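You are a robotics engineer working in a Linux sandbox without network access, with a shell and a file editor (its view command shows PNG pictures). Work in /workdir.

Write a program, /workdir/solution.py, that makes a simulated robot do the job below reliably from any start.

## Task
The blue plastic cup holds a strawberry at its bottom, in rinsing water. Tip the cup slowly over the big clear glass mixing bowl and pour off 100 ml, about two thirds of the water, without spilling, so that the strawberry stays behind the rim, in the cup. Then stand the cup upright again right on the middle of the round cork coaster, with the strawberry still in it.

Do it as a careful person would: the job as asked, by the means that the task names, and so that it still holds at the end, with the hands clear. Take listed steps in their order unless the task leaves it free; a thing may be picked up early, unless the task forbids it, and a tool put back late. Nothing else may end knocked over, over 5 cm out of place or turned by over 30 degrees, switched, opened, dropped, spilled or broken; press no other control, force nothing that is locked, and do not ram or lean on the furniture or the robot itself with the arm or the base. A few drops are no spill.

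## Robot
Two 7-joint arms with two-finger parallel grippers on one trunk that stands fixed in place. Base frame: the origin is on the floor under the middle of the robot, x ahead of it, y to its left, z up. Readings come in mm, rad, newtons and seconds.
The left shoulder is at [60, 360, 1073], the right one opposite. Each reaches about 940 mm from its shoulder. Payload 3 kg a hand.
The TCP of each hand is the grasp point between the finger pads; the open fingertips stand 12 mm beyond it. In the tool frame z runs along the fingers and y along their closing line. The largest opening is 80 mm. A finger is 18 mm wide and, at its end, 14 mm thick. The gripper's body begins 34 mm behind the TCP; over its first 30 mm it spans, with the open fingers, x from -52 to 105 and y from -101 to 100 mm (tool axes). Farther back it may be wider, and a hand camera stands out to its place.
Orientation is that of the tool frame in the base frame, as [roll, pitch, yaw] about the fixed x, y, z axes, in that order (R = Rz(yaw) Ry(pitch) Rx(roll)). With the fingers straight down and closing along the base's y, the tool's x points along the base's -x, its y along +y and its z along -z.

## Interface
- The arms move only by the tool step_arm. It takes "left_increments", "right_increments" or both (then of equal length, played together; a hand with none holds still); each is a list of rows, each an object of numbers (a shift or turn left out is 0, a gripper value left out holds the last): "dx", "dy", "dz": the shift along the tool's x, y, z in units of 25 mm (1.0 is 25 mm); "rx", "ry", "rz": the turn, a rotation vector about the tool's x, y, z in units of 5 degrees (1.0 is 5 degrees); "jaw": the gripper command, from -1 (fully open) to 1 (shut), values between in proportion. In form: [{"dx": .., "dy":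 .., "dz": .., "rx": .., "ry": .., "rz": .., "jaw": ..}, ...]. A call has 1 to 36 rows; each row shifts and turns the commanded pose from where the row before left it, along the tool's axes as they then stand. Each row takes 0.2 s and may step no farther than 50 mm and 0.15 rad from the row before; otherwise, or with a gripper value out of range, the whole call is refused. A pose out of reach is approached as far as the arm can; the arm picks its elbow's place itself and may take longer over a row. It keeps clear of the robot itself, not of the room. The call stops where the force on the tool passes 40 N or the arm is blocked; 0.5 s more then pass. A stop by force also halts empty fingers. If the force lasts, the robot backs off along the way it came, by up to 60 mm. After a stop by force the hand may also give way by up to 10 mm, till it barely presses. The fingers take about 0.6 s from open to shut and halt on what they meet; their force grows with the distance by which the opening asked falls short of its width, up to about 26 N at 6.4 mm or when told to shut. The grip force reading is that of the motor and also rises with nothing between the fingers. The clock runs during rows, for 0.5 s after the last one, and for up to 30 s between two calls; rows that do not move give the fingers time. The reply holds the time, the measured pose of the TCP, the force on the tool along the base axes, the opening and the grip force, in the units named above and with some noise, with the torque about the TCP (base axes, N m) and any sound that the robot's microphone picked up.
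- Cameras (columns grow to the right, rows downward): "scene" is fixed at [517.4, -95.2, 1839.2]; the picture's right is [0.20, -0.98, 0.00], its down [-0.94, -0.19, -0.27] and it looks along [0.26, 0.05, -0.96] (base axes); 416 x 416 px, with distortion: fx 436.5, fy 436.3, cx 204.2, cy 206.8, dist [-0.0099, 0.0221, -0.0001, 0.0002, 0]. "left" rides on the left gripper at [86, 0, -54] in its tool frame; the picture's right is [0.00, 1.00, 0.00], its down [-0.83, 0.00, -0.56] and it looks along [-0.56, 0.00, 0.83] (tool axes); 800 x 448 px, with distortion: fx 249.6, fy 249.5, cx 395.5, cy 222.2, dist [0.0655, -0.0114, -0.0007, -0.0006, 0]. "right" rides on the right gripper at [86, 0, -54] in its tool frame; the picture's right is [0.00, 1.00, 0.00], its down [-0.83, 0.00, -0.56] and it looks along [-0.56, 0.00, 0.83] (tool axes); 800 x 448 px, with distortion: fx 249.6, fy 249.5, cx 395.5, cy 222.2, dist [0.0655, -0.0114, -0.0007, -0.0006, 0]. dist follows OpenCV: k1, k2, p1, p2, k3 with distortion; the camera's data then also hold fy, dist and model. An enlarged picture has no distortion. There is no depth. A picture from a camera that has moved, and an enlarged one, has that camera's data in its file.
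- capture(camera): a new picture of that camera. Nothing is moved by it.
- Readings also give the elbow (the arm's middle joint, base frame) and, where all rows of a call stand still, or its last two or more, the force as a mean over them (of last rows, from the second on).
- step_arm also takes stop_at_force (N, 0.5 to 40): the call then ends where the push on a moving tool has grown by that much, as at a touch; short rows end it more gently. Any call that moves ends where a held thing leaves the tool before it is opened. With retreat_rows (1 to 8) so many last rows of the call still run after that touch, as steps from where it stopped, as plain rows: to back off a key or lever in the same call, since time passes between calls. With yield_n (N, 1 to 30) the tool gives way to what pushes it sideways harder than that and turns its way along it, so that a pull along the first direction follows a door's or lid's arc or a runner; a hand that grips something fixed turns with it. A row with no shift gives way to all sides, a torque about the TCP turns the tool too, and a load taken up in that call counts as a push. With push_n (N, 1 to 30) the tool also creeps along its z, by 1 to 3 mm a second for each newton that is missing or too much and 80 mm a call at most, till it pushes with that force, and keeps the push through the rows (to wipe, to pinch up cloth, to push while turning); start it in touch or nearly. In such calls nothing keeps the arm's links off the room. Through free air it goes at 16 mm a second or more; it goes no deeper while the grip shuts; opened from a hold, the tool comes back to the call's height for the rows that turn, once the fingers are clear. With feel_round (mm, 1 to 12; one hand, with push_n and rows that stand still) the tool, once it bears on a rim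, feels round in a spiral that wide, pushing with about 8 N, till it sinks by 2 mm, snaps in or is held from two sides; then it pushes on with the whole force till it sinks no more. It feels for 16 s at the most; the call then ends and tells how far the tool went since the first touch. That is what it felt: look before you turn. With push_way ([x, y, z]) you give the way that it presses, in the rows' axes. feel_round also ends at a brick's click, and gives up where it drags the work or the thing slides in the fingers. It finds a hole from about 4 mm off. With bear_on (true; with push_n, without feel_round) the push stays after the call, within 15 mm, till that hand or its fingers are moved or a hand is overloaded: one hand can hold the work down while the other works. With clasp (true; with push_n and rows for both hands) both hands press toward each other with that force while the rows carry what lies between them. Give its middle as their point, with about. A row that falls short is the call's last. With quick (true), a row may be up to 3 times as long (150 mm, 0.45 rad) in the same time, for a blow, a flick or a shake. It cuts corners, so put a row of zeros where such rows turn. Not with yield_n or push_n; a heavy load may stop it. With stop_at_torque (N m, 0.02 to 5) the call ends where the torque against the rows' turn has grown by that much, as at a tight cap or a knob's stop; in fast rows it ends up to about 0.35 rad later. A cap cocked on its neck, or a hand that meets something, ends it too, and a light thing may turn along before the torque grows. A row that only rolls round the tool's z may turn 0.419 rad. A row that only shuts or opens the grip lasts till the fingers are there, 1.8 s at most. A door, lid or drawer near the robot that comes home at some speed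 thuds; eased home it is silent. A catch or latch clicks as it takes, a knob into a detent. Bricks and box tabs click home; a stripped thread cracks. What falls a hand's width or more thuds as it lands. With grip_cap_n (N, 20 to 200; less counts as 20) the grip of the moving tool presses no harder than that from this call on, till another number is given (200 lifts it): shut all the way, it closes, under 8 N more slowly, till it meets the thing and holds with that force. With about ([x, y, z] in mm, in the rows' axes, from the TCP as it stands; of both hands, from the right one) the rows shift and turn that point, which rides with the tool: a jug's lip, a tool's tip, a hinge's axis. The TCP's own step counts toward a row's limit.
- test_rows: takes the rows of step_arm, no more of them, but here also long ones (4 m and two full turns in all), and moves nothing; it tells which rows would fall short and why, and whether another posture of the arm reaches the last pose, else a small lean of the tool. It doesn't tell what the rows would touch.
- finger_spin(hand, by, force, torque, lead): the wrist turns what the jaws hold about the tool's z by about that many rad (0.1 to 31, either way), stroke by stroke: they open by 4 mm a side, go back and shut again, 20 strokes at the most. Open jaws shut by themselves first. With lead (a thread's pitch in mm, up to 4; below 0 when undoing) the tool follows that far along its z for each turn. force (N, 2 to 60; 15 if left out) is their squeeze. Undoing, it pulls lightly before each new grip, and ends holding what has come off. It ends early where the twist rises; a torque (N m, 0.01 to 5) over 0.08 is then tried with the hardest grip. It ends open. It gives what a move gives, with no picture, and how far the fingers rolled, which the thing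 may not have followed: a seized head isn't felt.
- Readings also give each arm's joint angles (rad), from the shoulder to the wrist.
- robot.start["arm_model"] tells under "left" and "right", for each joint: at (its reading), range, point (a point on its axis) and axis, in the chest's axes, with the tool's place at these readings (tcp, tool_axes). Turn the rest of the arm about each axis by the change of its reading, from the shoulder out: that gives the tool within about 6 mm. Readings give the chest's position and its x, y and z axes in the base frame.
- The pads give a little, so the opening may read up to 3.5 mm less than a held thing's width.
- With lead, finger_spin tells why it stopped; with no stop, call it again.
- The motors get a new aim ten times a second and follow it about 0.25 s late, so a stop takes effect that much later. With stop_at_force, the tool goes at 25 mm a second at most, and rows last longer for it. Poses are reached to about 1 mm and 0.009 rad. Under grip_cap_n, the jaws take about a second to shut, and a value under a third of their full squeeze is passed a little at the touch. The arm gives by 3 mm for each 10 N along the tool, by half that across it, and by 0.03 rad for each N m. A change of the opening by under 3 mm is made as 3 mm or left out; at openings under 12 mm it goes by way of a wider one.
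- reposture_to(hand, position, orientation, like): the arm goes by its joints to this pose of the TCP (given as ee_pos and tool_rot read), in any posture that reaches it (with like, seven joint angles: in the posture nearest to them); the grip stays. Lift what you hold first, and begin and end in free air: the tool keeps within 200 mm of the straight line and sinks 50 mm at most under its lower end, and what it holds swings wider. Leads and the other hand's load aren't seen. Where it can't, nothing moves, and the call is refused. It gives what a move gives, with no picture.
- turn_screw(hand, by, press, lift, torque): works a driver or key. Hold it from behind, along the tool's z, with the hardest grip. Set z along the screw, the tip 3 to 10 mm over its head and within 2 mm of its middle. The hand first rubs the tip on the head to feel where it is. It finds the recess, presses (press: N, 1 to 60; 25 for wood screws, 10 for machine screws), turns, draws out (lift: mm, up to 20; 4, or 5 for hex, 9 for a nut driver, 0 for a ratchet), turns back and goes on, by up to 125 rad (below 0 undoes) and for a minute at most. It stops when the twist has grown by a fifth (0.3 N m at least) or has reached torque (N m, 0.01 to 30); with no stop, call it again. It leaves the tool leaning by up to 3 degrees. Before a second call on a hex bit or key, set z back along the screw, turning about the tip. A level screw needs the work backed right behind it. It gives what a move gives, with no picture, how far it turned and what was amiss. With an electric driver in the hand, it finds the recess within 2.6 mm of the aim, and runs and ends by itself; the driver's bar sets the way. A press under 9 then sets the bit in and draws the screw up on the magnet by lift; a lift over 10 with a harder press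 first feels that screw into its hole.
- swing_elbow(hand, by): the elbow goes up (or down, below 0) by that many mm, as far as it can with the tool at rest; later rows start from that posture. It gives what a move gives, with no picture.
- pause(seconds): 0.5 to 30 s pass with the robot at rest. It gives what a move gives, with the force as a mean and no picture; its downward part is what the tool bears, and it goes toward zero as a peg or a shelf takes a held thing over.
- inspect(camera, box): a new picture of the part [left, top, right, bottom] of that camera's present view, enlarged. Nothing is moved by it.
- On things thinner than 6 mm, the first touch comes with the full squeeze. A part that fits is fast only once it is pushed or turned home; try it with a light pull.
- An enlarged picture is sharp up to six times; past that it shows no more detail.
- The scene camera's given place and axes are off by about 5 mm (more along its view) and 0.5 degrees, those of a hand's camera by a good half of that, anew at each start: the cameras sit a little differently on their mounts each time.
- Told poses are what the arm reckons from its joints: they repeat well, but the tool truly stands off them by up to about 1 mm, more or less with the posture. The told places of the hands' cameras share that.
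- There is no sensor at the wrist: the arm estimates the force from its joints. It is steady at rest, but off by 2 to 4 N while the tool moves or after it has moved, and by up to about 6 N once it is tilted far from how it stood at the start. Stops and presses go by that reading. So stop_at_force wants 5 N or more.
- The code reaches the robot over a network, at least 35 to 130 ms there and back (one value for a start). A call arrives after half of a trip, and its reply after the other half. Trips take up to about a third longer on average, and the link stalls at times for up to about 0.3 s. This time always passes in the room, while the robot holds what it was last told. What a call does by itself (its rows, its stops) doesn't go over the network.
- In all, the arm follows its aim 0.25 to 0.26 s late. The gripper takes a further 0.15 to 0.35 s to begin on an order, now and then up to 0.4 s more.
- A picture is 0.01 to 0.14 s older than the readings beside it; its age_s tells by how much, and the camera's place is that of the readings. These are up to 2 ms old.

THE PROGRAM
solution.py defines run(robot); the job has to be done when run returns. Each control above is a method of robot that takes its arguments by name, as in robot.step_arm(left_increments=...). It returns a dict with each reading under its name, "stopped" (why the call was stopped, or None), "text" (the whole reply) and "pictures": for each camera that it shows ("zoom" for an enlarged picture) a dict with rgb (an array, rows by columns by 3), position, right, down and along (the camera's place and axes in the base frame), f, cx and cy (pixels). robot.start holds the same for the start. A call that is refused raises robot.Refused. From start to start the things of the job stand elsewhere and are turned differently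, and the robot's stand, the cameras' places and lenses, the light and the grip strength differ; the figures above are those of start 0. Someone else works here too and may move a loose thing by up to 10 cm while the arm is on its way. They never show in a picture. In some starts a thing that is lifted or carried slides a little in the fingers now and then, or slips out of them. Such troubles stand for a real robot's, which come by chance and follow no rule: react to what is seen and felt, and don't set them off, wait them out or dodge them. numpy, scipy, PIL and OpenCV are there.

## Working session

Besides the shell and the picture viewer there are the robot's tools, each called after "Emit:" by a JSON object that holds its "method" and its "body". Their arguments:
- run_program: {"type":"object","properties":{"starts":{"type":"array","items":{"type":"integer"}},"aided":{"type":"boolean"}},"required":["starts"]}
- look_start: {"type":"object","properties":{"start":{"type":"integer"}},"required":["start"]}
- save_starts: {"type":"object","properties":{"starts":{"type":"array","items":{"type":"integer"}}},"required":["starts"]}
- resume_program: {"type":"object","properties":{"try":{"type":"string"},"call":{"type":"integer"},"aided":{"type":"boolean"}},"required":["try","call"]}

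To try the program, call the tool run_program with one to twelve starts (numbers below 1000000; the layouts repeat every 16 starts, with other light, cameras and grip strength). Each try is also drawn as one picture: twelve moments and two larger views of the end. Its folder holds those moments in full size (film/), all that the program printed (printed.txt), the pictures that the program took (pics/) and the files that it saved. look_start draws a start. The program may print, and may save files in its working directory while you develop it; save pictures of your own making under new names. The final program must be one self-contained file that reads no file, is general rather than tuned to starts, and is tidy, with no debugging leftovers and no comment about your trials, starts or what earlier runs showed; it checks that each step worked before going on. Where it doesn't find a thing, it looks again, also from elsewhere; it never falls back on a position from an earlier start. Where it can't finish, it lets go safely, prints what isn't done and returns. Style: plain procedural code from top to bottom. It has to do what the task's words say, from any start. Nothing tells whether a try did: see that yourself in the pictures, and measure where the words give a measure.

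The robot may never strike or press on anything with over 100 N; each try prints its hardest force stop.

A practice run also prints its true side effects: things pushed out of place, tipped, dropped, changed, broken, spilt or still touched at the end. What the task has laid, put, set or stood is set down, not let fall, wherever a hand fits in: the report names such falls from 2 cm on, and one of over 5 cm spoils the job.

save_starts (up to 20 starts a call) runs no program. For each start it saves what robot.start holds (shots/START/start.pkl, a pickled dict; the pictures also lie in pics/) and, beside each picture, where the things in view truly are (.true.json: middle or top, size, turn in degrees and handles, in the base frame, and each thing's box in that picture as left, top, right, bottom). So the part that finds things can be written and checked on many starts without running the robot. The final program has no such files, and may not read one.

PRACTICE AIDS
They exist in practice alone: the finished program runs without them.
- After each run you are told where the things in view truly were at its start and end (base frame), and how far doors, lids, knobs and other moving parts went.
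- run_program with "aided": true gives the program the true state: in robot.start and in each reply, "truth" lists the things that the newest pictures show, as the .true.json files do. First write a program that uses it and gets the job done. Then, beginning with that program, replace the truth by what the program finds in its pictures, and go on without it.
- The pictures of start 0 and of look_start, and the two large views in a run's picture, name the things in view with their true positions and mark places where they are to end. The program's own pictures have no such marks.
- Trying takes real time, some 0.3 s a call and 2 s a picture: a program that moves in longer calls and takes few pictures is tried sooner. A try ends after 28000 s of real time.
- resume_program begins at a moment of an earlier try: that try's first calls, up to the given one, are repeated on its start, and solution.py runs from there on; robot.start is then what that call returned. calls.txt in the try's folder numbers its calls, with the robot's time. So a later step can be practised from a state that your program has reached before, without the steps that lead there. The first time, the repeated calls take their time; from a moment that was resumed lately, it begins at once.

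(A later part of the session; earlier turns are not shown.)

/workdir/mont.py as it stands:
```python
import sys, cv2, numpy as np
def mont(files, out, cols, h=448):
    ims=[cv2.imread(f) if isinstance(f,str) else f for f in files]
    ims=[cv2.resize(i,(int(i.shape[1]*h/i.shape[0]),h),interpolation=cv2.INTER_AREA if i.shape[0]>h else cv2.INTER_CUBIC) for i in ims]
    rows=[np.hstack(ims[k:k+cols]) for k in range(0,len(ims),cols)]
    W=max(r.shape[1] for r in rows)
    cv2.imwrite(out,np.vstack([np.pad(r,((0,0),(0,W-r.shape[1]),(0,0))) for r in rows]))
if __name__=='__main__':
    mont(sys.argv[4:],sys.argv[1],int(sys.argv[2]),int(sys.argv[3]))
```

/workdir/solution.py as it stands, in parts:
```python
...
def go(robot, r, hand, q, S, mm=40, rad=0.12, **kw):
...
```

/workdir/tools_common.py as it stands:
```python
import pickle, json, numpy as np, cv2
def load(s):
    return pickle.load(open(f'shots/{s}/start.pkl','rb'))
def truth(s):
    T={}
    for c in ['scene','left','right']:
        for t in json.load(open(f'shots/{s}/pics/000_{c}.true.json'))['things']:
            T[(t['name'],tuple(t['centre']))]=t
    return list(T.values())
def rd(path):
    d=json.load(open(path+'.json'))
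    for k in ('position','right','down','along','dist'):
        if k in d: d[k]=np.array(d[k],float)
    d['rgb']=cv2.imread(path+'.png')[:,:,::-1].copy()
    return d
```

```bash
cd /workdir; cat > src.py <<'E'
"""Pours 100 ml of rinsing water from the blue cup into the glass bowl and stands the cup on its coaster.

The right hand holds the cup from the side, with its camera looking into it; the left hand's camera
watches the bowl and the coaster. The amount poured is read from the waterline inside the cup.
Lengths are in mm, angles in rad, volumes in ml. A cup's place is the middle of its rim.
"""
import cv2
import numpy as np
from scipy.ndimage import gaussian_filter1d, map_coordinates
from scipy.optimize import brentq, least_squares
from scipy.spatial.transform import Rotation

DEV = {}  #DEV
UP = np.array([0.0, 0.0, 1.0])
WORK_AREA = ((350.0, 1250.0), (-650.0, 650.0))
RIGHT_SHOULDER = np.array([60.0, -360.0, 1073.0])
CAMERA_IN_TOOL = np.array([86.0, 0.0, -54.0])
HAND_UNDERSIDE = np.array([[-52.0, y, z] for y in (-101.0, 101.0) for z in (-34.0, -64.0)])

CUP_HEIGHT, CUP_RIM, CUP_FOOT = 78.0, 36.0, 28.0
CUP_DEPTH, CUP_BORE, CUP_TAPER = 75.0, 33.0, 0.105
CUP_PROFILE = [(34.6, 0.0), (CUP_RIM, -1.3), (CUP_FOOT, -CUP_HEIGHT)]
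COASTER_RADIUS, COASTER_HEIGHT = 50.0, 6.0
COASTER_PROFILE = [(COASTER_RADIUS, 0.0), (COASTER_RADIUS, -COASTER_HEIGHT)]
BOWL_RADIUS, BOWL_HEIGHT = 113.0, 89.0

AMOUNT, AMOUNT_SLACK = 100.0, 4.0
GRASP_DIP, GRASP_SHORT, GRASP_DOWN = np.radians(12), 5.0, 20.0
RIM_CLEARANCE = 14.0
STEEPEST_TIP = np.radians(72)
OVERRUN = 9.0


# ---------------------------------------------------------------- geometry

def unit(v):
    return v / np.linalg.norm(v, axis=-1, keepdims=True)


def level_way(heading):
    return np.array([np.cos(heading), np.sin(heading), 0.0])


def bearing(point):
    """The heading from the right shoulder to a point."""
    return np.arctan2(point[1] - RIGHT_SHOULDER[1], point[0] - RIGHT_SHOULDER[0])


def apart(a, b):
    return np.hypot(a[0] - b[0], a[1] - b[1])


def lean(axis):
    return np.arccos(np.clip(axis[2], -1, 1))


def turn_about(axis, angle):
    return Rotation.from_rotvec(np.asarray(axis) * angle).as_matrix()


def leaning(axis):
    """The shortest turn that takes the vertical to this axis."""
    return Rotation.align_vectors([axis], [UP])[0].as_matrix()


def tool_axes(heading, dip):
    """Fingers pointing along the heading and down by the dip, closing level, the camera on top."""
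    z = level_way(heading) * np.cos(dip) - UP * np.sin(dip)
    y = level_way(heading - np.pi / 2)
    return np.column_stack([np.cross(y, z), y, z])


def circle(radius, height, count=96):
    a = np.linspace(0, 2 * np.pi, count, endpoint=False)
    return np.column_stack([radius * np.cos(a), radius * np.sin(a), np.full(count, height)])


def room_upright(depth):
    """The empty room in the upright cup over a waterline this far under the rim."""
    return np.pi * (CUP_BORE ** 3 - (CUP_BORE - CUP_TAPER * depth) ** 3) / (3000 * CUP_TAPER)


def room_tipped(tip):
    """The empty room in the tipped cup when the water stands at its lip."""
    depths = (np.arange(300) + 0.5) * CUP_DEPTH / 300
    radii = CUP_BORE - CUP_TAPER * depths
    chord = np.clip((CUP_BORE - depths / np.tan(tip)) / radii, -1, 1)
    return np.mean(radii ** 2 * (np.arccos(-chord) + chord * np.sqrt(1 - chord ** 2))) * CUP_DEPTH / 1000


def tip_for(room):
    room = np.clip(room, room_tipped(0.05), room_tipped(STEEPEST_TIP))
    return brentq(lambda tip: room_tipped(tip) - room, 0.04, STEEPEST_TIP + 0.01)


# ---------------------------------------------------------------- pictures

def project(pic, points):
    d = np.asarray(points, float) - pic['position']
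    depth = np.maximum(d @ pic['along'], 1.0)
    x, y = np.clip(d @ pic['right'] / depth, -2.0, 2.0), np.clip(d @ pic['down'] / depth, -1.2, 1.2)
    k1, k2, p1, p2, k3 = pic.get('dist', np.zeros(5))
    s = x * x + y * y
    g = 1 + s * (k1 + s * (k2 + s * k3))
    x, y = x * g + 2 * p1 * x * y + p2 * (s + 2 * x * x), y * g + p1 * (s + 2 * y * y) + 2 * p2 * x * y
    return np.stack([pic['cx'] + pic['f'] * x, pic['cy'] + pic.get('fy', pic['f']) * y], axis=-1)


def rays(pic, pixels):
    matrix = np.array([[pic['f'], 0, pic['cx']], [0, pic.get('fy', pic['f']), pic['cy']], [0, 0, 1]])
    lens = np.array(pic.get('dist', np.zeros(5)), float)
    xy = cv2.undistortPoints(np.array(pixels, float).reshape(-1, 1, 2), matrix, lens)[:, 0]
    return unit(pic['along'] + np.outer(xy[:, 0], pic['right']) + np.outer(xy[:, 1], pic['down']))


def sample(image, pixels):
    return map_coordinates(image, [pixels[..., 1], pixels[..., 0]], order=1, mode='nearest')


def in_view(pic, pixels, margin=1):
    rows, columns = pic['rgb'].shape[:2]
    return np.all((pixels >= margin) & (pixels <= [columns - 1 - margin, rows - 1 - margin]), axis=-1)


def channels(pic, blur=0.8):
    return cv2.split(cv2.GaussianBlur(pic['rgb'].astype(np.float32), (0, 0), blur))


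def redness(red, green):
    return (red - green) / (red + green + 40)


def outline(pic, profile, centre, axis, count=160):
    """Points on the outline of a round body, from its centre, with their pixels and outward normals."""
    body = np.vstack([circle(*ring) for ring in profile]) @ leaning(axis).T
    pixels = project(pic, centre + body)
    hull = cv2.convexHull(pixels.astype(np.float32), returnPoints=False)[:, 0]
    hull = np.append(hull, hull[0])
    way = np.r_[0, np.cumsum(np.linalg.norm(np.diff(pixels[hull], axis=0), axis=1))]
    stops = np.linspace(0, way[-1], count, endpoint=False)
    points = np.column_stack([np.interp(stops, way, body[hull, k]) for k in range(3)])
    pixels = project(pic, centre + points)
    normals = unit(np.roll(pixels, -1, axis=0) - np.roll(pixels, 1, axis=0) + 1e-9)[:, ::-1] * [1, -1]
    return points, pixels, normals * np.sign(np.sum(normals * (pixels - pixels.mean(axis=0))))


def fit_outline(pic, image, step, profile, centre, axis, freedom, searches):
    """Fits a round body to the edges where the image falls outward by the step or more.

    With freedom 3 the body only shifts, with 5 it may also lean. Gives its centre, its axis
    and the share of its outline that lies on such edges.
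    """
    support = 0.0
    for search in searches:
        scale = pic['f'] / max((centre - pic['position']) @ pic['along'], 40.0)
        points, pixels, normals = outline(pic, profile, centre, axis)
        reach = max(3.0, search * scale)
        offsets = np.arange(-reach - 3, reach + 3.1, 0.5)
        lines = sample(image, pixels[:, None] + offsets[:, None] * normals[:, None])
        fall = -gaussian_filter1d(lines, 1.5, axis=1, order=1)
        each, best = np.arange(len(fall)), 6 + np.argmax(fall[:, 6:-6], axis=1)
        before, peak, after = fall[each, best - 1], fall[each, best], fall[each, best + 1]
        shift = offsets[best] + np.clip(0.25 * (after - before) / (2 * peak - before - after + 1e-9), -0.25, 0.25)
        edges = pixels + shift[:, None] * normals
        seen = in_view(pic, pixels, 3)
        good = seen & in_view(pic, edges, 3) & (lines[each, best - 5] - lines[each, best + 5] > step)
        if good.sum() < 20:
            return centre, axis, 0.0

        def misses(change):
            change = np.pad(change, (0, 6 - freedom))
            moved = centre + change[:3] + points[good] @ turn_about(change[3:], 1 / 40).T
            return np.sum((project(pic, moved) - edges[good]) * normals[good], axis=1)

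        fit = least_squares(misses, np.zeros(freedom), loss='cauchy', f_scale=max(0.5, reach / 6), max_nfev=40)
        change = np.pad(fit.x, (0, 6 - freedom))
        centre, axis = centre + change[:3], turn_about(change[3:], 1 / 40) @ axis
        support = np.sum(np.abs(fit.fun) < max(1.0, 0.6 * scale)) / max(seen.sum(), len(seen) / 2)
    return centre, axis, support


def fit_cup(pic, centre, axis=UP, freedom=3):
    red, _, blue = channels(pic)
    centre, axis, support = fit_outline(pic, blue - red, 10, CUP_PROFILE, centre, axis, 3, (14, 7, 3, 1.2))
    if freedom > 3:
        return fit_outline(pic, blue - red, 10, CUP_PROFILE, centre, axis, freedom, (6, 3, 1.5, 1.2))
    return centre, axis, support


def fit_coaster(pic, centre):
    red, green, blue = channels(pic)
    cork = np.where(blue < red, redness(red, green), 0.5)
    centre, _, support = fit_outline(pic, cork, 0.025, COASTER_PROFILE, centre, UP, 3, (9, 4, 2, 1.2))
    return centre, support


def cup_guesses(pic):
    """Rough places of the blue things in a picture, each taken to be as wide as the cup; the bluest first."""
    red, _, blue = channels(pic)
    blueness = (blue - red) / (blue + red + 40)
    mask = cv2.morphologyEx((blueness > 0.04).astype(np.uint8), cv2.MORPH_CLOSE, np.ones((5, 5), np.uint8))
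    _, labels, stats, _ = cv2.connectedComponentsWithStats(mask)
    guesses = []
    for label in 1 + np.argsort(-stats[1:, cv2.CC_STAT_AREA])[:12]:
        if stats[label, cv2.CC_STAT_AREA] < 40:
            break
        blob = labels == label
        edge = rays(pic, cv2.convexHull(np.argwhere(blob)[:, ::-1].astype(np.int32))[:, 0])
        middle = unit(edge.max(axis=0) + edge.min(axis=0))
        side = unit(np.cross(middle, UP + [1e-3, 0, 0]))
        ahead = np.cross(side, middle)
        distance = 2 * CUP_RIM / max(np.ptp(edge @ side), 1e-3)
        centre = (pic['position'] + distance * middle
                  + side * distance * (np.max(edge @ side) + np.min(edge @ side)) / 2
                  + ahead * (distance * np.max(edge @ ahead) - CUP_RIM * abs(middle[2])))
        if all(low < value < high for value, (low, high) in zip(centre, WORK_AREA)):
            guesses.append((np.percentile(blueness[blob], 80), centre))
    return [centre for _, centre in sorted(guesses, key=lambda guess: -guess[0])[:4]]


def top_view(pic, height):
    """The picture laid on a level plane, 1.5 mm a pixel: the points, their colours and which are in view."""
    xs, ys = (np.arange(low, high, 1.5) for low, high in WORK_AREA)
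    points = np.stack(np.broadcast_arrays(xs[None, :], ys[:, None], height), axis=-1)
    pixels = project(pic, points).astype(np.float32)
    smooth = cv2.GaussianBlur(pic['rgb'].astype(np.float32), (0, 0), 0.5)
    colours = cv2.remap(smooth, pixels[..., 0], pixels[..., 1], cv2.INTER_LINEAR, borderMode=cv2.BORDER_REPLICATE)
    return points, colours, in_view(pic, pixels)


def rings(points, logs, seen, radius):
    """The middles of the circles of this radius that run best along edges of a top view, with their scores."""
    gx, gy = (cv2.Sobel(logs, cv2.CV_32F, *way) / 8 for way in ((1, 0), (0, 1)))
    weight = (seen / (np.sum(gx * gx + gy * gy, axis=2) + 0.015 ** 2)).astype(np.float32)
    half = int(radius / 1.5) + 5
    y, x = np.mgrid[-half:half + 1, -half:half + 1]
    ring = np.exp(-0.5 * ((np.hypot(x, y) * 1.5 - radius) / 1.8) ** 2)
    wave = ring / ring.sum() * np.exp(2j * np.arctan2(y, x))
    votes = sum(cv2.filter2D(part.sum(axis=2) * weight, -1, kernel.copy(), borderType=cv2.BORDER_CONSTANT)
                for part, kernel in ((gx * gx - gy * gy, wave.real), (2 * gx * gy, wave.imag)))
    found = []
    for _ in range(8):
        row, column = np.unravel_index(np.argmax(votes), votes.shape)
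        found.append((points[row, column], float(votes[row, column])))
        cv2.circle(votes, (int(column), int(row)), 15, -1.0, -1)
    return found


def bowl_in(pic, counter):
    """The middle of the glass bowl's rim: a ring with printed dots, through which the counter shows."""
    points, colours, seen = top_view(pic, counter + BOWL_HEIGHT)
    logs = np.log(colours + 15)
    pits = cv2.morphologyEx(logs[..., 1], cv2.MORPH_BLACKHAT, np.ones((9, 9), np.uint8))
    _, _, stats, middles = cv2.connectedComponentsWithStats(((pits > 0.12) & seen).astype(np.uint8))
    dots = points[0, 0, :2] + 1.5 * middles[stats[:, 2:4].max(axis=1) <= 10]
    for centre, score in rings(points, logs, seen, BOWL_RADIUS):
        distance = np.linalg.norm(points - centre, axis=-1)
        inside, outside = seen & (distance < 90), seen & (np.abs(distance - BOWL_RADIUS - 14) < 8)
        if score < 0.3 or not inside.any() or not outside.any():
            continue
        tint = np.median(logs[inside], axis=0) - np.median(logs[outside], axis=0)
        printed = np.sum(np.linalg.norm(dots - centre[:2], axis=1) < BOWL_RADIUS)
        print('   bowl?', centre.round(), round(score, 2), tint.round(2), printed)  #DEV
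        if np.ptp(tint) < 0.2 and abs(tint.mean()) < 0.35 and printed >= 15:
            return centre
    return None


def coaster_guesses(pic, counter):
    """The middles of the discs that are as wide as the coaster and redder than what lies round them."""
    points, colours, seen = top_view(pic, counter + COASTER_HEIGHT)
    cork = redness(colours[..., 0], colours[..., 1])
    guesses = []
    for centre, score in rings(points, np.log(colours + 15), seen, COASTER_RADIUS):
        distance = np.linalg.norm(points - centre, axis=-1) - COASTER_RADIUS
        inside, outside = seen & (np.abs(distance + 9) < 5), seen & (np.abs(distance - 12) < 5)
        if score > 0.25 and inside.any() and outside.any():
            if np.percentile(cork[inside], 65) > np.median(cork[outside]) + 0.04:
                guesses.append(centre)
    return guesses[:3]


def waterline(pic, centre, axis):
    """How far the calm water lies under the rim's middle, or None where no clear waterline shows."""
    turn = leaning(axis)
    eye, up = (pic['position'] - centre) @ turn, UP @ turn
    depths = np.arange(3.0, CUP_DEPTH - 5, 0.1)
    around = circle(1.0, 0.0, 180)
    height = -depths[:, None] - (CUP_BORE - CUP_TAPER * depths)[:, None] * (around @ up) / up[2]
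    wall = (CUP_BORE + CUP_TAPER * height)[..., None] * around + height[..., None] * UP
    at_rim = wall + (eye - wall) * (height / (height - eye[2]))[..., None]
    pixels = project(pic, centre + wall @ turn.T)
    facing = np.sum(unit(eye - wall) * (CUP_TAPER * UP - around), axis=-1)
    seen = in_view(pic, pixels, 3) & (np.linalg.norm(at_rim, axis=-1) < CUP_BORE - 1.5) & (facing > 0.22)
    red, _, blue = channels(pic, 1.0)
    paleness = sample(np.log((red + 12) / (blue + 12)), pixels)
    rise = gaussian_filter1d(gaussian_filter1d(paleness, 6, axis=0, order=1), 1.5, axis=1, mode='wrap') / 0.1
    score = np.sum(np.clip(rise, -0.2, 0.2) * seen, axis=1) / np.maximum(seen.sum(axis=1), 30)
    score -= gaussian_filter1d(score, 40)
    best = np.argmax(score)
    rival = score[np.abs(depths - depths[best]) > 3].max()
    print('   level %.1f score %.3f rival %.3f room %.1f' % (depths[best], score[best], rival, room_upright(depths[best])))  #DEV
    return depths[best] if score[best] > max(0.015, 1.8 * rival) else None


def strawberry_in(pic, centre, axis):
    """Whether something red of a strawberry's size shows through the cup's mouth."""
    red, green, _ = channels(pic, 2.0)
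    mouth = np.zeros(red.shape, np.uint8)
    cv2.fillPoly(mouth, [project(pic, centre + circle(CUP_BORE, 0.0) @ leaning(axis).T).astype(np.int32)], 1)
    inside = redness(red, green)[mouth > 0]
    print('   berry', np.mean(inside > 0.1).round(3), np.percentile(inside, [50, 90, 97]).round(2))  #DEV
    return inside.size > 0 and np.mean(inside > 0.1) > 0.012


# ---------------------------------------------------------------- moving

def tool_pose(now, hand='right'):
    return np.array(now[hand + '_ee_pos'], float), Rotation.from_euler('xyz', now[hand + '_tool_rot']).as_matrix()


def rows_through(now, poses, hand='right'):
    place, axes = tool_pose(now, hand)
    rows = []
    for next_place, next_axes in poses:
        shift = axes.T @ (next_place - place) / 25
        turn = Rotation.from_matrix(axes.T @ next_axes).as_rotvec(degrees=True) / 5
        rows.append(dict(zip(('dx', 'dy', 'dz', 'rx', 'ry', 'rz'), map(float, [*shift, *turn]))))
        place, axes = next_place, next_axes
    return rows


def in_reach(robot, now, poses, hand='right'):
    reply = robot.test_rows(**{hand + '_increments': rows_through(now, poses, hand)})
    if 'every row' not in reply['text']: print('   ', reply['text'])  #DEV
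    return 'fall short' not in reply['text']


def follow(robot, now, poses, hand='right', **options):
    """Takes the tool through the poses, one a row; tells whether it got to the last one."""
    rows = rows_through(now, poses, hand)
    for first in range(0, len(rows), 36):
        now.update(robot.step_arm(**{hand + '_increments': rows[first:first + 36]}, **options))
        if now['stopped']:
            break
    place, axes = tool_pose(now, hand)
    print('  t %.1f' % now['time_s'], hand, place.round(1), (place - poses[-1][0]).round(1), now[hand + '_joint angles'], now[hand + '_finger_gap'], now[hand + '_contact_force'], now['stopped'], [line for line in now['text'].splitlines() if 'sound' in line or 'hear' in line])  #DEV
    return (not now['stopped'] and np.linalg.norm(place - poses[-1][0]) < 6
            and Rotation.from_matrix(axes.T @ poses[-1][1]).magnitude() < 0.05)


def move(robot, now, pose, speed=150.0, spin=0.45, hand='right', **options):
    """A straight move that starts and ends gently, at this mean speed (mm/s) and spin (rad/s) at most."""
    place, axes = tool_pose(now, hand)
    shift, turn = pose[0] - place, Rotation.from_matrix(axes.T @ pose[1]).as_rotvec()
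    count = int(np.ceil(max(np.linalg.norm(shift) / speed, np.linalg.norm(turn) / spin, 0.5) / 0.2))
    shares = (1 - np.cos(np.pi * np.arange(1, count + 1) / count)) / 2
    return follow(robot, now, [(place + s * shift, axes @ turn_about(turn, s)) for s in shares], hand, **options)


def shift_by(robot, now, shift, speed, **options):
    place, axes = tool_pose(now)
    return move(robot, now, (place + shift, axes), speed, **options)


def watch(robot, now, point, heading=np.radians(-75)):
    """Aims the left hand's camera at a point on the counter, from high on the left."""
    axes = tool_axes(heading, np.radians(70)) @ turn_about(UP, np.pi)
    camera = point - 340 * level_way(heading) + 350 * UP
    return move(robot, now, (camera - axes @ CAMERA_IN_TOOL, axes), hand='left')


def let_go(robot, now):
    """Opens the fingers and draws them back from the cup and up."""
    now.update(robot.step_arm(right_increments=[{'jaw': -1.0}]))
    back = -unit(tool_pose(now)[1][:, 2] * [1, 1, 0])
    shift_by(robot, now, 65 * back + 3 * UP, 60)
    shift_by(robot, now, 20 * back + 130 * UP, 130)


# ---------------------------------------------------------------- looking

def look(robot, camera):
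    return robot.capture(camera=camera)['pictures'][camera]


def look_closely(robot, camera, pic, points):
    """An enlarged picture round these points, which are placed by a picture from the camera's present pose."""
    rows, columns = pic['rgb'].shape[:2]
    pixels = np.clip(project(pic, points), 0, [columns, rows])
    half = np.clip(max(np.ptp(pixels, axis=0) / [columns, rows]) / 2, 0.085, 0.5) * np.array([columns, rows])
    middle = np.clip((pixels.min(axis=0) + pixels.max(axis=0)) / 2, half, [columns, rows] - half)
    box = [int(value) for value in (*(middle - half), *(middle + half))]
    return robot.inspect(camera=camera, box=box)['pictures']['zoom']


def round_cup(centre, axis=UP, margin=10.0):
    rim, foot = circle(CUP_RIM + margin, 0.0, 16), circle(CUP_FOOT + margin, -CUP_HEIGHT, 16)
    return centre + np.vstack([rim, foot]) @ leaning(axis).T


def find_cup(robot, cameras, expected=None):
    """The place of the upright cup, from the first of these cameras that shows it, or None."""
    for camera in cameras:
        pic = look(robot, camera)
        for guess in ([] if expected is None else [expected]) + cup_guesses(pic):
            centre, _, support = fit_cup(pic, guess)
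            if support < 0.5:
                continue
            centre, _, support = fit_cup(look_closely(robot, camera, pic, round_cup(centre)), centre)
            print('   cup', camera, centre.round(1), round(support, 2))  #DEV
            if support > 0.6:
                return centre
    return None


def viewpoints(robot, now, point):
    """Names the cameras to try in turn; between tries the left hand goes to look from elsewhere."""
    yield 'left'
    for heading in (-60, -90, -40):
        watch(robot, now, point, np.radians(heading))
        yield 'left'
    yield 'scene'
    yield 'right'


def find_bowl(robot, now, counter, near):
    for camera in viewpoints(robot, now, np.r_[near[:2], counter]):
        bowl = bowl_in(look(robot, camera), counter)
        if bowl is not None:
            return bowl
    return None


def find_coaster(robot, now, counter, near, cup=None):
    """The middle of the coaster's top; given the cup's place over it, the way from the cup's foot to there."""
    for camera in viewpoints(robot, now, np.r_[near[:2], counter]):
        pic = look(robot, camera)
        for guess in coaster_guesses(pic, counter):
            shown = guess + circle(COASTER_RADIUS + 12, 0.0, 16)
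            zoom = look_closely(robot, camera, pic, shown if cup is None else np.vstack([shown, round_cup(cup)]))
            coaster, support = fit_coaster(zoom, guess)
            print('   coaster', camera, guess.round(1), coaster.round(1), round(support, 2))  #DEV
            if support < 0.4 or abs(coaster[2] - guess[2]) > 25:
                continue
            if cup is None:
                return coaster
            rim, axis, support = fit_cup(zoom, cup, freedom=5)
            print('   cup over it', rim.round(1), np.degrees(axis[:2]).round(1), round(support, 2))  #DEV
            if support > 0.55:
                return coaster - (rim - CUP_HEIGHT * axis)
    return None


def holding(now):
    return 50 < now['right_finger_gap'] < 76


def cup_in_hand(now, grip):
    """The place and the axis of the held cup. A grip is the tool's pose in the frame of the cup."""
    place, axes = tool_pose(now)
    cup_axes = axes @ grip[1].T
    return place - cup_axes @ grip[0], cup_axes[:, 2]


def grip_on(now, centre, axis):
    place, axes = tool_pose(now)
    ahead = unit(axes[:, 2] - axis * (axes[:, 2] @ axis))
    cup_axes = np.column_stack([ahead, np.cross(axis, ahead), axis])
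    return cup_axes.T @ (place - centre), cup_axes.T @ axes


def look_at_grip(robot, now, grip):
    """Measures anew how the cup sits between the fingers. Gives the grip and the picture, or None twice."""
    pic = look(robot, 'right')
    centre, axis = cup_in_hand(now, grip)
    for margin in (6.0, 25.0):
        zoom = look_closely(robot, 'right', pic, round_cup(centre, axis, margin))
        seen_centre, seen_axis, support = fit_cup(zoom, centre, axis, freedom=5)
        g = grip_on(now, seen_centre, seen_axis); print('   grip', g[0].round(1), Rotation.from_matrix(g[1] @ tool_axes(0, GRASP_DIP).T).as_rotvec(degrees=True).round(1), round(support, 2), 'lean %.1f' % np.degrees(lean(seen_axis)))  #DEV
        if support > 0.6:
            return grip_on(now, seen_centre, seen_axis), zoom
    return None, None


def upright_pose(grip, centre, heading):
    """The tool's pose that holds the cup upright at this place."""
    turn = turn_about(UP, heading)
    return centre + turn @ grip[0], turn @ grip[1]


def measure_room(robot, now, grip):
    """The empty room over the water in the held cup, once the water lies calm, or None."""
    depths = []
    for _ in range(6):
        seen, pic = look_at_grip(robot, now, grip)
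        depth = None if seen is None else waterline(pic, *cup_in_hand(now, seen))
        if depth is not None:
            if depths and abs(depth - depths[-1]) < 0.5:
                return room_upright((depth + depths[-1]) / 2)
            depths.append(depth)
        now.update(robot.pause(seconds=0.6))
    return room_upright(np.median(depths)) if len(depths) > 2 else None


# ---------------------------------------------------------------- the steps of the job

def side_heading(robot, now, grip, cup, bowl):
    """A heading for the hand at this place of the cup that is in reach and keeps the hand off the bowl."""
    footprint = np.array([[x, side * y, 0.0] for x, y in ((8, 56), (-39, 101), (-110, 101), (-190, 101))
                          for side in (-1, 1)])
    headings = bearing(cup) + np.radians([36, 30, 44, 24, 52, 60, 70])
    gaps = [min(apart(cup + turn_about(UP, heading) @ corner, bowl) for corner in footprint) for heading in headings]
    for index in np.argsort(-np.minimum(gaps, BOWL_RADIUS + 20), kind='stable'):
        poses = [upright_pose(grip, cup + height * UP, headings[index]) for height in (110, 0)]
        if gaps[index] > BOWL_RADIUS - 5 and in_reach(robot, now, poses):
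            return headings[index]
    return None


def take_cup(robot, now, cup, bowl):
    """Closes in on the cup, looking again at each stage, and grips it. Gives the grip, or None."""
    grip = np.array([-GRASP_SHORT, 0.0, -GRASP_DOWN]), tool_axes(0.0, GRASP_DIP)
    heading = side_heading(robot, now, grip, cup, bowl)
    if heading is None:
        return None
    ahead = level_way(heading)
    for back, up, speed, slack in ((110, 110, 150, 30), (85, 0, 100, 12), (50, 0, 60, 5)):
        there = move(robot, now, upright_pose(grip, cup - back * ahead + up * UP, heading), speed)
        seen = find_cup(robot, ['right'], cup) if there else None
        if seen is None or np.linalg.norm(seen - cup) > slack:
            shift_by(robot, now, -10 * ahead + (110 - up) * UP, 120)
            return None
        cup = seen
    move(robot, now, upright_pose(grip, cup, heading), 40)
    seen, _ = look_at_grip(robot, now, grip)
    if seen is not None and np.linalg.norm(seen[0] - grip[0]) < 4.5:
        now.update(robot.step_arm(right_increments=[{'jaw': 1.0}], grip_cap_n=30))
        print('   shut', now['right_finger_gap'], now['right_gripper_force'])  #DEV
        if holding(now):
            return seen
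    let_go(robot, now)
    return None


def carry(robot, now, grip, centre, heading, speed=70.0):
    """Takes the cup upright to this place and looks at the grip there. Gives the grip, or None if the cup is lost."""
    move(robot, now, upright_pose(grip, centre, heading), speed, 0.25)
    return look_at_grip(robot, now, grip)[0] if holding(now) else None


def tipped_pose(grip, spot, heading, slant, tip):
    """The tool's pose with the cup tipped over this spot of the bowl's mouth, as low as clears the bowl.

    The cup tips toward the left of the heading by the slant. Slow water clings to its wall and
    drips from its foot, so the middle of that wall stays over the spot, not the lip.
    """
    way = level_way(heading + slant)
    turn = turn_about(np.cross(UP, way), tip)
    place, axes = upright_pose(grip, 32 * UP - CUP_BORE * way, heading)
    place, axes = turn @ place, turn @ axes
    foot = turn @ ((CUP_FOOT - CUP_BORE) * way + (32 - CUP_HEIGHT) * UP)
    lowest = min(foot[2], np.min(place[2] + HAND_UNDERSIDE @ axes[2]))
    return spot + place + (RIM_CLEARANCE - lowest) * UP, axes


def plan_pour(robot, now, grip, bowl):
    """The spot, heading and slant for a pour as near the bowl's middle as the arm reaches, or None."""
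    for reach, swing, slant in ((895, 34, 45), (910, 30, 52), (880, 34, 45), (925, 28, 56), (935, 24, 62)):
        short = max(0.0, apart(bowl, RIGHT_SHOULDER) - reach)
        plan = bowl - short * level_way(bearing(bowl)), bearing(bowl) + np.radians(swing), np.radians(slant)
        poses = [tipped_pose(grip, *plan, tip) for tip in np.linspace(0, STEEPEST_TIP, 9)]
        if short < (40 if reach < 925 else 65) and in_reach(robot, now, poses):
            return plan
    return None


def tip_cup(robot, now, grip, plan, start, end, rate):
    count = int(np.clip(np.ceil(abs(end - start) / np.radians(rate) / 0.2), 3, 36))
    return follow(robot, now, [tipped_pose(grip, *plan, tip) for tip in np.linspace(start, end, count + 1)[1:]])


def pour(robot, now, grip, plan, first, last):
    """Tips the cup, slowly from where water first runs, to the last angle and rights it again.

    Gives the grip (None if the cup is lost) and the steepest angle that the cup truly had.
    """
    stages = [(first - 0.1, 12.0), ((first + last) / 2, 6.0), (last - 0.07, 5.0), (last, 4.0)]
    tip = steepest = 0.0
    for end, rate in stages:
        if end < last and end < tip + 0.06:
            continue
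        there = tip_cup(robot, now, grip, plan, tip, end, rate)
        tip = end
        if not holding(now):
            return None, steepest
        grip = look_at_grip(robot, now, grip)[0] or grip
        steepest = max(steepest, lean(cup_in_hand(now, grip)[1]))
        if not there or steepest > last:
            break
    now.update(robot.pause(seconds=1.5))
    tip_cup(robot, now, grip, plan, tip, 0.0, 14.0)
    now.update(robot.pause(seconds=1.0))
    return (look_at_grip(robot, now, grip)[0] if holding(now) else None), steepest


def pour_off(robot, now, grip, counter, bowl, water):
    """Pours until the amount is out, keeping count in `water`. Gives the grip and the bowl's place."""
    overrun = OVERRUN
    for _ in range(8):
        seen = find_bowl(robot, now, counter, bowl)
        if seen is None:
            print('The bowl is nowhere to be seen.')
            break
        bowl = seen
        if DEV.get('beside'): bowl = seen = np.r_[DEV['beside'], seen[2]]  #DEV
        plan = plan_pour(robot, now, grip, bowl)
        if plan is None:
            print('The bowl is out of reach.')
            break
        pose = tipped_pose(grip, *plan, 0.0)
        arrived = np.linalg.norm(pose[0] - tool_pose(now)[0]) < 10
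        there = move(robot, now, pose, 70, 0.25)
        grip = look_at_grip(robot, now, grip)[0] if holding(now) else None
        if grip is None:
            break
        if not there or not arrived:
            continue
        room = measure_room(robot, now, grip) if water['poured'] == 0 else water['first'] + water['poured']
        if room is None:
            print('The waterline is not to be seen.')
            break
        water.setdefault('first', room)
        goal = water['first'] + AMOUNT - (2.0 if water['poured'] == 0 else 0.0)
        last = tip_for(goal - overrun)
        grip, steepest = pour(robot, now, grip, plan, tip_for(room - overrun), last)
        room = None if grip is None else measure_room(robot, now, grip)
        if room is None:
            print('The waterline is not to be seen: the amount is reckoned from how far the cup was tipped.')
            room = room_tipped(max(steepest, 0.05)) + overrun
        water['poured'] = max(room - water['first'], 0.0)
        overrun = room - room_tipped(max(steepest, 0.05))
        print('POUR first %.1f last %.1f steepest %.1f room %.1f overrun %.1f poured %.1f' % (water['first'], np.degrees(last), np.degrees(steepest), room, overrun, water['poured']))  #DEV
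        if grip is None or water['poured'] > AMOUNT - AMOUNT_SLACK or last >= STEEPEST_TIP - 1e-3:
            break
    return grip, bowl


def lower_cup(robot, now, gap):
    """Lowers the held cup by about this gap, until it bears on what is under it."""
    floor = tool_pose(now)[0][2] - gap
    shift_by(robot, now, -max(gap - 5, 0) * UP, 40)
    for _ in range(4):
        place, axes = tool_pose(now)
        heights = np.arange(place[2] - 1.5, floor - 10, -1.5)
        if len(heights) == 0:
            break
        follow(robot, now, [(np.r_[place[:2], height], axes) for height in heights], stop_at_force=5)
        if tool_pose(now)[0][2] < floor + 3:
            break


def stand_cup(robot, now, grip, counter, bowl, origin):
    """Stands the held cup on the middle of the coaster, or else where it was taken from, and lets go."""
    high = counter + BOWL_HEIGHT + RIM_CLEARANCE + CUP_HEIGHT
    for _ in range(3):
        coaster = find_coaster(robot, now, counter, origin)
        goal = origin if coaster is None else np.r_[coaster[:2], counter + COASTER_HEIGHT + CUP_HEIGHT]
        heading = side_heading(robot, now, grip, goal, bowl)
        if heading is None:
            goal, heading = origin, bearing(origin) + np.radians(36)
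        grip = carry(robot, now, grip, np.r_[goal[:2], high], heading)
        grip = grip and carry(robot, now, grip, goal + 18 * UP, heading)
        if grip is None:
            break
        way = find_coaster(robot, now, counter, goal, cup_in_hand(now, grip)[0])
        print('   way', way)  #DEV
        if way is None or goal is origin:
            break
        if np.hypot(*way[:2]) < 20:
            shift_by(robot, now, way * [1, 1, 0], 30)
            lower_cup(robot, now, -way[2])
            let_go(robot, now)
            return
        grip = carry(robot, now, grip, np.r_[goal[:2], high], heading)
        if grip is None:
            break
    if holding(now):
        lower_cup(robot, now, tool_pose(now)[0][2] + GRASP_DOWN - CUP_HEIGHT - counter - COASTER_HEIGHT / 2)
    let_go(robot, now)


def run(robot):
    now = dict(robot.start)
    if DEV.get('spill'): DEV['beside'] = None  #DEV

    # Find the cup, and have the left hand's camera watch it and the bowl.
    cup = find_cup(robot, ['scene', 'left', 'right'])
    for side in (250.0, -100.0):
        if cup is None:
            place = tool_pose(now, 'left')[0]
            watch(robot, now, np.array([750.0, side - 150, place[2] - 320]))
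            cup = find_cup(robot, ['left', 'scene'])
    if cup is None:
        print('Not done: the cup is nowhere to be seen, so nothing was poured.')
        return
    counter = cup[2] - CUP_HEIGHT - COASTER_HEIGHT
    bowl = bowl_in(look(robot, 'scene'), counter)
    watch(robot, now, np.r_[cup[:2] if bowl is None else (cup[:2] + bowl[:2]) / 2, counter])
    seen = find_cup(robot, ['left'], cup)
    if seen is not None:
        cup, counter = seen, seen[2] - CUP_HEIGHT - COASTER_HEIGHT
    if DEV.get('spill'): DEV['beside'] = cup[:2] + [140, -130]  #DEV

    water = {'poured': 0.0}
    pouring_over, centred, strawberry = False, False, False
    for _ in range(8):
        # Grip the cup from the side and lift it over the height of the bowl.
        bowl = find_bowl(robot, now, counter, cup if bowl is None else bowl)
        if bowl is None:
            print('The bowl is nowhere to be seen.')
            break
        grip = take_cup(robot, now, cup, bowl)
        if grip is not None:
            cup = cup_in_hand(now, grip)[0]
            heading = np.arctan2(*tool_pose(now)[1][1::-1, 2])
            high = counter + BOWL_HEIGHT + RIM_CLEARANCE + CUP_HEIGHT
            grip = carry(robot, now, grip, np.r_[cup[:2], high], heading, 50)

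            # Pour, then see that the strawberry has stayed behind.
            if grip is not None and not pouring_over:
                grip, bowl = pour_off(robot, now, grip, counter, bowl, water)
                pouring_over = grip is not None or water['poured'] > AMOUNT - AMOUNT_SLACK
            if grip is not None:
                seen, pic = look_at_grip(robot, now, grip)
                strawberry = seen is not None and strawberry_in(pic, *cup_in_hand(now, seen))

            # Stand the cup on the coaster.
            if holding(now):
                stand_cup(robot, now, grip, counter, bowl, cup)
            else:
                let_go(robot, now)

        # See where the cup stands now, and go round again if the job asks for it.
        for camera in viewpoints(robot, now, np.r_[cup[:2], counter]):
            seen = find_cup(robot, [camera], cup)
            if seen is not None:
                break
        if seen is None:
            print('The cup is not to be seen standing upright.')
            break
        cup = seen
        if pouring_over:
            way = find_coaster(robot, now, counter, cup, cup)
            print('   final way', way)  #DEV
            centred = way is not None and np.hypot(*way[:2]) < 5
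            if centred or way is None:
                break

    print('Poured %.0f ml.' % water['poured'])
    if abs(water['poured'] - AMOUNT) > 10:
        print('Not done: that is not the %.0f ml asked for.' % AMOUNT)
    if not strawberry:
        print('Not done: the strawberry was not seen in the cup after pouring.')
    if not centred:
        print('Not done: the cup was not seen standing on the middle of the coaster.')
E
cat > build.py <<'E'
import sys,re
s=open('/workdir/src.py').read()
if sys.argv[1]=='final':
    s=''.join(l for l in s.splitlines(True) if not l.rstrip().endswith('#DEV'))
else:
    s=s.replace('DEV = {}  #DEV','DEV = %s  #DEV'%sys.argv[1])
open('/workdir/solution.py','w').write(s)
E
python3 build.py "{'spill':1}"; python3 -c "
from solution import *
for t in (20,30,40,52,58,62,66,72): print(t, round(room_tipped(np.radians(t)),1))
print(room_upright(75))"
```

```text
20 38.8
30 59.7
40 83.4
52 119.5
58 140.9
62 154.2
66 166.3
72 181.8
200.22867146576726
```

```bash
cd /workdir; sed -i 's/^OVERRUN = 9.0/OVERRUN = 0.0/' src.py; python3 build.py "{'spill':1}"
```

```text
(no output)
```

Emit:
{"method": "run_program", "body": {"starts": [1], "aided": true}}

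```text
start 1: the program crashed; ended at 21 s after 25 calls; force stops 0; side effects: cup is still touched; picture: runs/007_start1/film.png
truly, at the start (base frame, mm): plastic cup middle [700.0, -140.0, 895.0], turned 180.0 degrees; glass mixing bowl middle [917.0, -33.0, 894.0], turned -15.0 degrees; cork coaster middle [700.0, -140.0, 853.0], turned 180.0 degrees; wooden spatula middle [682.0, 224.0, 864.0], turned -4.0 degrees; wooden spatula middle [698.0, 280.0, 864.0], turned -8.0 degrees; utensil tray middle [710.0, 246.0, 854.0], turned -6.0 degrees; table card stand middle [625.0, -540.0, 891.0], turned 140.0 degrees
truly, at the end (base frame, mm): plastic cup middle [702.0, -138.0, 992.0], turned 179.0 degrees; glass mixing bowl middle [917.0, -33.0, 894.0], turned -15.0 degrees; cork coaster middle [700.0, -140.0, 853.0], turned 180.0 degrees; wooden spatula middle [682.0, 224.0, 864.0], turned -4.0 degrees; utensil tray middle [710.0, 246.0, 854.0], turned -6.0 degrees; wooden spatula middle [698.0, 280.0, 864.0], turned -8.0 degrees
truly, parts that move: top mould drawer slides from 0 (shut) to 240 (open) mm: 0 at the start, 0 to 0 on the way, 0 at the end
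   cup scene [ 699.2 -142.   934.4] 1.0
   bowl? [914. -35. 939.] 0.78 [-0.07 -0.06 -0.07] 55
  t 4.1 left [ 744.3  144.6 1178.7] [-0.   0.6 -0.4] [0.145, 0.417, 0.112, 1.288, 0.269, 1.272, -1.122] 80.0 [0.1, 0.5, 0.0] None []
   cup left [ 699.6 -140.8  932.8] 0.99
   bowl? [912. -32. 938.] 0.62 [-0.04 -0.03 -0.03] 52
  t 10.7 right [ 633.9 -234.6 1023.4] [0.4 0.3 0.6] [0.019, 0.101, -0.014, 2.351, 1.936, 1.023, 0.654] 80.0 [-0.1, 0.5, 0.5] None []
   cup right [ 702.5 -137.6  933.2] 0.98
  t 12.8 right [ 650.1 -211.1  913.5] [-0.7  0.1  0.3] [0.031, 0.394, 0.009, 2.25, 2.068, 1.082, 0.44] 80.0 [-0.2, -0.4, 1.0] None []
   cup right [ 702.2 -137.5  932.7] 1.0
  t 14.3 right [ 671.3 -182.3  912.3] [ 0.7  0.2 -0.4] [0.063, 0.447, 0.037, 2.168, 2.107, 1.04, 0.452] 80.0 [-1.0, 0.1, -1.0] None []
   cup right [ 702.1 -137.5  932.5] 0.99
  t 16.6 right [ 699.4 -142.4  912.6] [ 0.2 -0.8  0.1] [0.113, 0.515, 0.068, 2.044, 2.149, 0.958, 0.471] 80.0 [-1.2, 0.2, 0.2] None []
   grip [ -8.6  -0.8 -20.2] [-0.  0.  0.] 0.92 lean 0.1
   shut 67.4 27.5
  t 20.9 right [ 699.  -141.9 1009.6] [-0.3  0.4  0. ] [0.115, 0.316, 0.082, 2.082, 2.07, 0.869, 0.632] 67.4 [-1.4, 1.1, -2.9] None []
   grip [ -8.8   0.2 -20. ] [-0.1 -0.   0. ] 0.94 lean 0.3
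   bowl? [914. -32. 938.] 0.61 [-0.03 -0.02 -0.02] 48
Traceback (most recent call last):
  File "solution.py", line 732, in run
    grip, bowl = pour_off(robot, now, grip, counter, bowl, water)
                 ~~~~~~~~^^^^^^^^^^^^^^^^^^^^^^^^^^^^^^^^^^^^^^^^
  File "solution.py", line 616, in pour_off
    if DEV.get('beside'): bowl = seen = np.r_[DEV['beside'], seen[2]]  #DEV
       ~~~~~~~^^^^^^^^^^
ValueError: The truth value of an array with more than one element is ambiguous. Use a.any() or a.all()
```

```bash
cd /workdir; cat $(ls -d runs/* | tail -1)/printed.txt | cut -c1-190
```

```text
   cup scene [ 699.2 -142.   934.4] 1.0
   bowl? [914. -35. 939.] 0.78 [-0.07 -0.06 -0.07] 55
  t 4.1 left [ 744.3  144.6 1178.7] [-0.   0.6 -0.4] [0.145, 0.417, 0.112, 1.288, 0.269, 1.272, -1.122] 80.0 [0.1, 0.5, 0.0] None []
   cup left [ 699.6 -140.8  932.8] 0.99
   bowl? [912. -32. 938.] 0.62 [-0.04 -0.03 -0.03] 52
  t 10.7 right [ 633.9 -234.6 1023.4] [0.4 0.3 0.6] [0.019, 0.101, -0.014, 2.351, 1.936, 1.023, 0.654] 80.0 [-0.1, 0.5, 0.5] None []
   cup right [ 702.5 -137.6  933.2] 0.98
  t 12.8 right [ 650.1 -211.1  913.5] [-0.7  0.1  0.3] [0.031, 0.394, 0.009, 2.25, 2.068, 1.082, 0.44] 80.0 [-0.2, -0.4, 1.0] None []
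   cup right [ 702.2 -137.5  932.7] 1.0
  t 14.3 right [ 671.3 -182.3  912.3] [ 0.7  0.2 -0.4] [0.063, 0.447, 0.037, 2.168, 2.107, 1.04, 0.452] 80.0 [-1.0, 0.1, -1.0] None []
   cup right [ 702.1 -137.5  932.5] 0.99
  t 16.6 right [ 699.4 -142.4  912.6] [ 0.2 -0.8  0.1] [0.113, 0.515, 0.068, 2.044, 2.149, 0.958, 0.471] 80.0 [-1.2, 0.2, 0.2] None []
   grip [ -8.6  -0.8 -20.2] [-0.  0.  0.] 0.92 lean 0.1
   shut 67.4 27.5
  t 20.9 right [ 699.  -141.9 1009.6] [-0.3  0.4  0. ] [0.115, 0.316, 0.082, 2.082, 2.07, 0.869, 0.632] 67.4 [-1.4, 1.1, -2.9] None []
   grip [ -8.8   0.2 -20. ] [-0.1 -0.   0. ] 0.94 lean 0.3
   bowl? [914. -32. 938.] 0.61 [-0.03 -0.02 -0.02] 48
Traceback (most recent call last):
  File "solution.py", line 732, in run
    grip, bowl = pour_off(robot, now, grip, counter, bowl, water)
                 ~~~~~~~~^^^^^^^^^^^^^^^^^^^^^^^^^^^^^^^^^^^^^^^^
  File "solution.py", line 616, in pour_off
    if DEV.get('beside'): bowl = seen = np.r_[DEV['beside'], seen[2]]  #DEV
       ~~~~~~~^^^^^^^^^^
ValueError: The truth value of an array with more than one element is ambiguous. Use a.any() or a.all()
```

```bash
cd /workdir; sed -i "s/if DEV.get('beside'): /if DEV.get('spill'): /" src.py; ls -la --time-style=full-iso runs/007_start1/pics/*.png | awk '{print $7,$9}' | sed 's/\.[0-9]* runs.*pics./ /' | tr '\n' ';'; cat > show.py <<'E'
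from tools_common import *
from src import *
from mont import mont
import glob,sys
np.set_printoptions(precision=1,suppress=True,linewidth=200)
cam=lambda p: np.column_stack([p['right'],p['down'],p['along']])
def inhand(p): return p['position']+cam(p)@np.array([0,23.,80.])
def draw(p,prof,c,a=UP,v=None):
    v=p['rgb'][:,:,::-1].copy() if v is None else v
    for u in outline(p,prof,c,a,80)[1]: cv2.circle(v,(int(u[0]*8),int(u[1]*8)),8,(0,0,255),-1,cv2.LINE_AA,3)
    return v
E
python3 - <<'E'
from show import *
Z=sorted(glob.glob('runs/007_start1/pics/*zoom.png')); L=sorted(glob.glob('runs/007_start1/pics/*left.png'))
out=[]
for z in Z[-3:]:
    p=rd(z[:-4]); c0=np.array([702,-137.5,932.5]) if z!=Z[-1] else inhand(p)
    c,a,s=fit_cup(p,c0,freedom=3); print(c,a,s)
    c,a,s=fit_cup(p,c0,freedom=5); print(c,np.degrees(a[:2]),s)
    out.append(draw(p,CUP_PROFILE,c,a))
mont(out+[L[-1]],'/tmp/m.png',2)
E
```

```text
00:00:00 000_left.png;00:00:00 000_right.png;00:00:00 000_scene.png;00:00:00 001_scene.png;00:00:00 002_zoom.png;00:00:00 003_scene.png;00:00:00 005_left.png;00:00:00 006_zoom.png;00:00:00 007_left.png;00:00:00 011_right.png;00:00:00 012_zoom.png;00:00:00 014_right.png;00:00:00 015_zoom.png;00:00:00 017_right.png;00:00:00 018_zoom.png;00:00:00 021_right.png;00:00:00 022_zoom.png;00:00:00 025_right.png;00:00:00 026_zoom.png;00:00:00 027_left.png;[ 702.1 -137.5  932.5] [0. 0. 1.] 0.9875
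[ 702.3 -137.2  932.6] [0.3 0.3] 0.9875
[ 703.6 -134.9  932.8] [0. 0. 1.] 0.925
[ 703.7 -134.9  932.8] [0.1 0.1] 0.925
[ 704.2 -134.8 1029.5] [0. 0. 1.] 0.9375
[ 704.2 -134.7 1029.6] [-0.1  0.3] 0.9375
```

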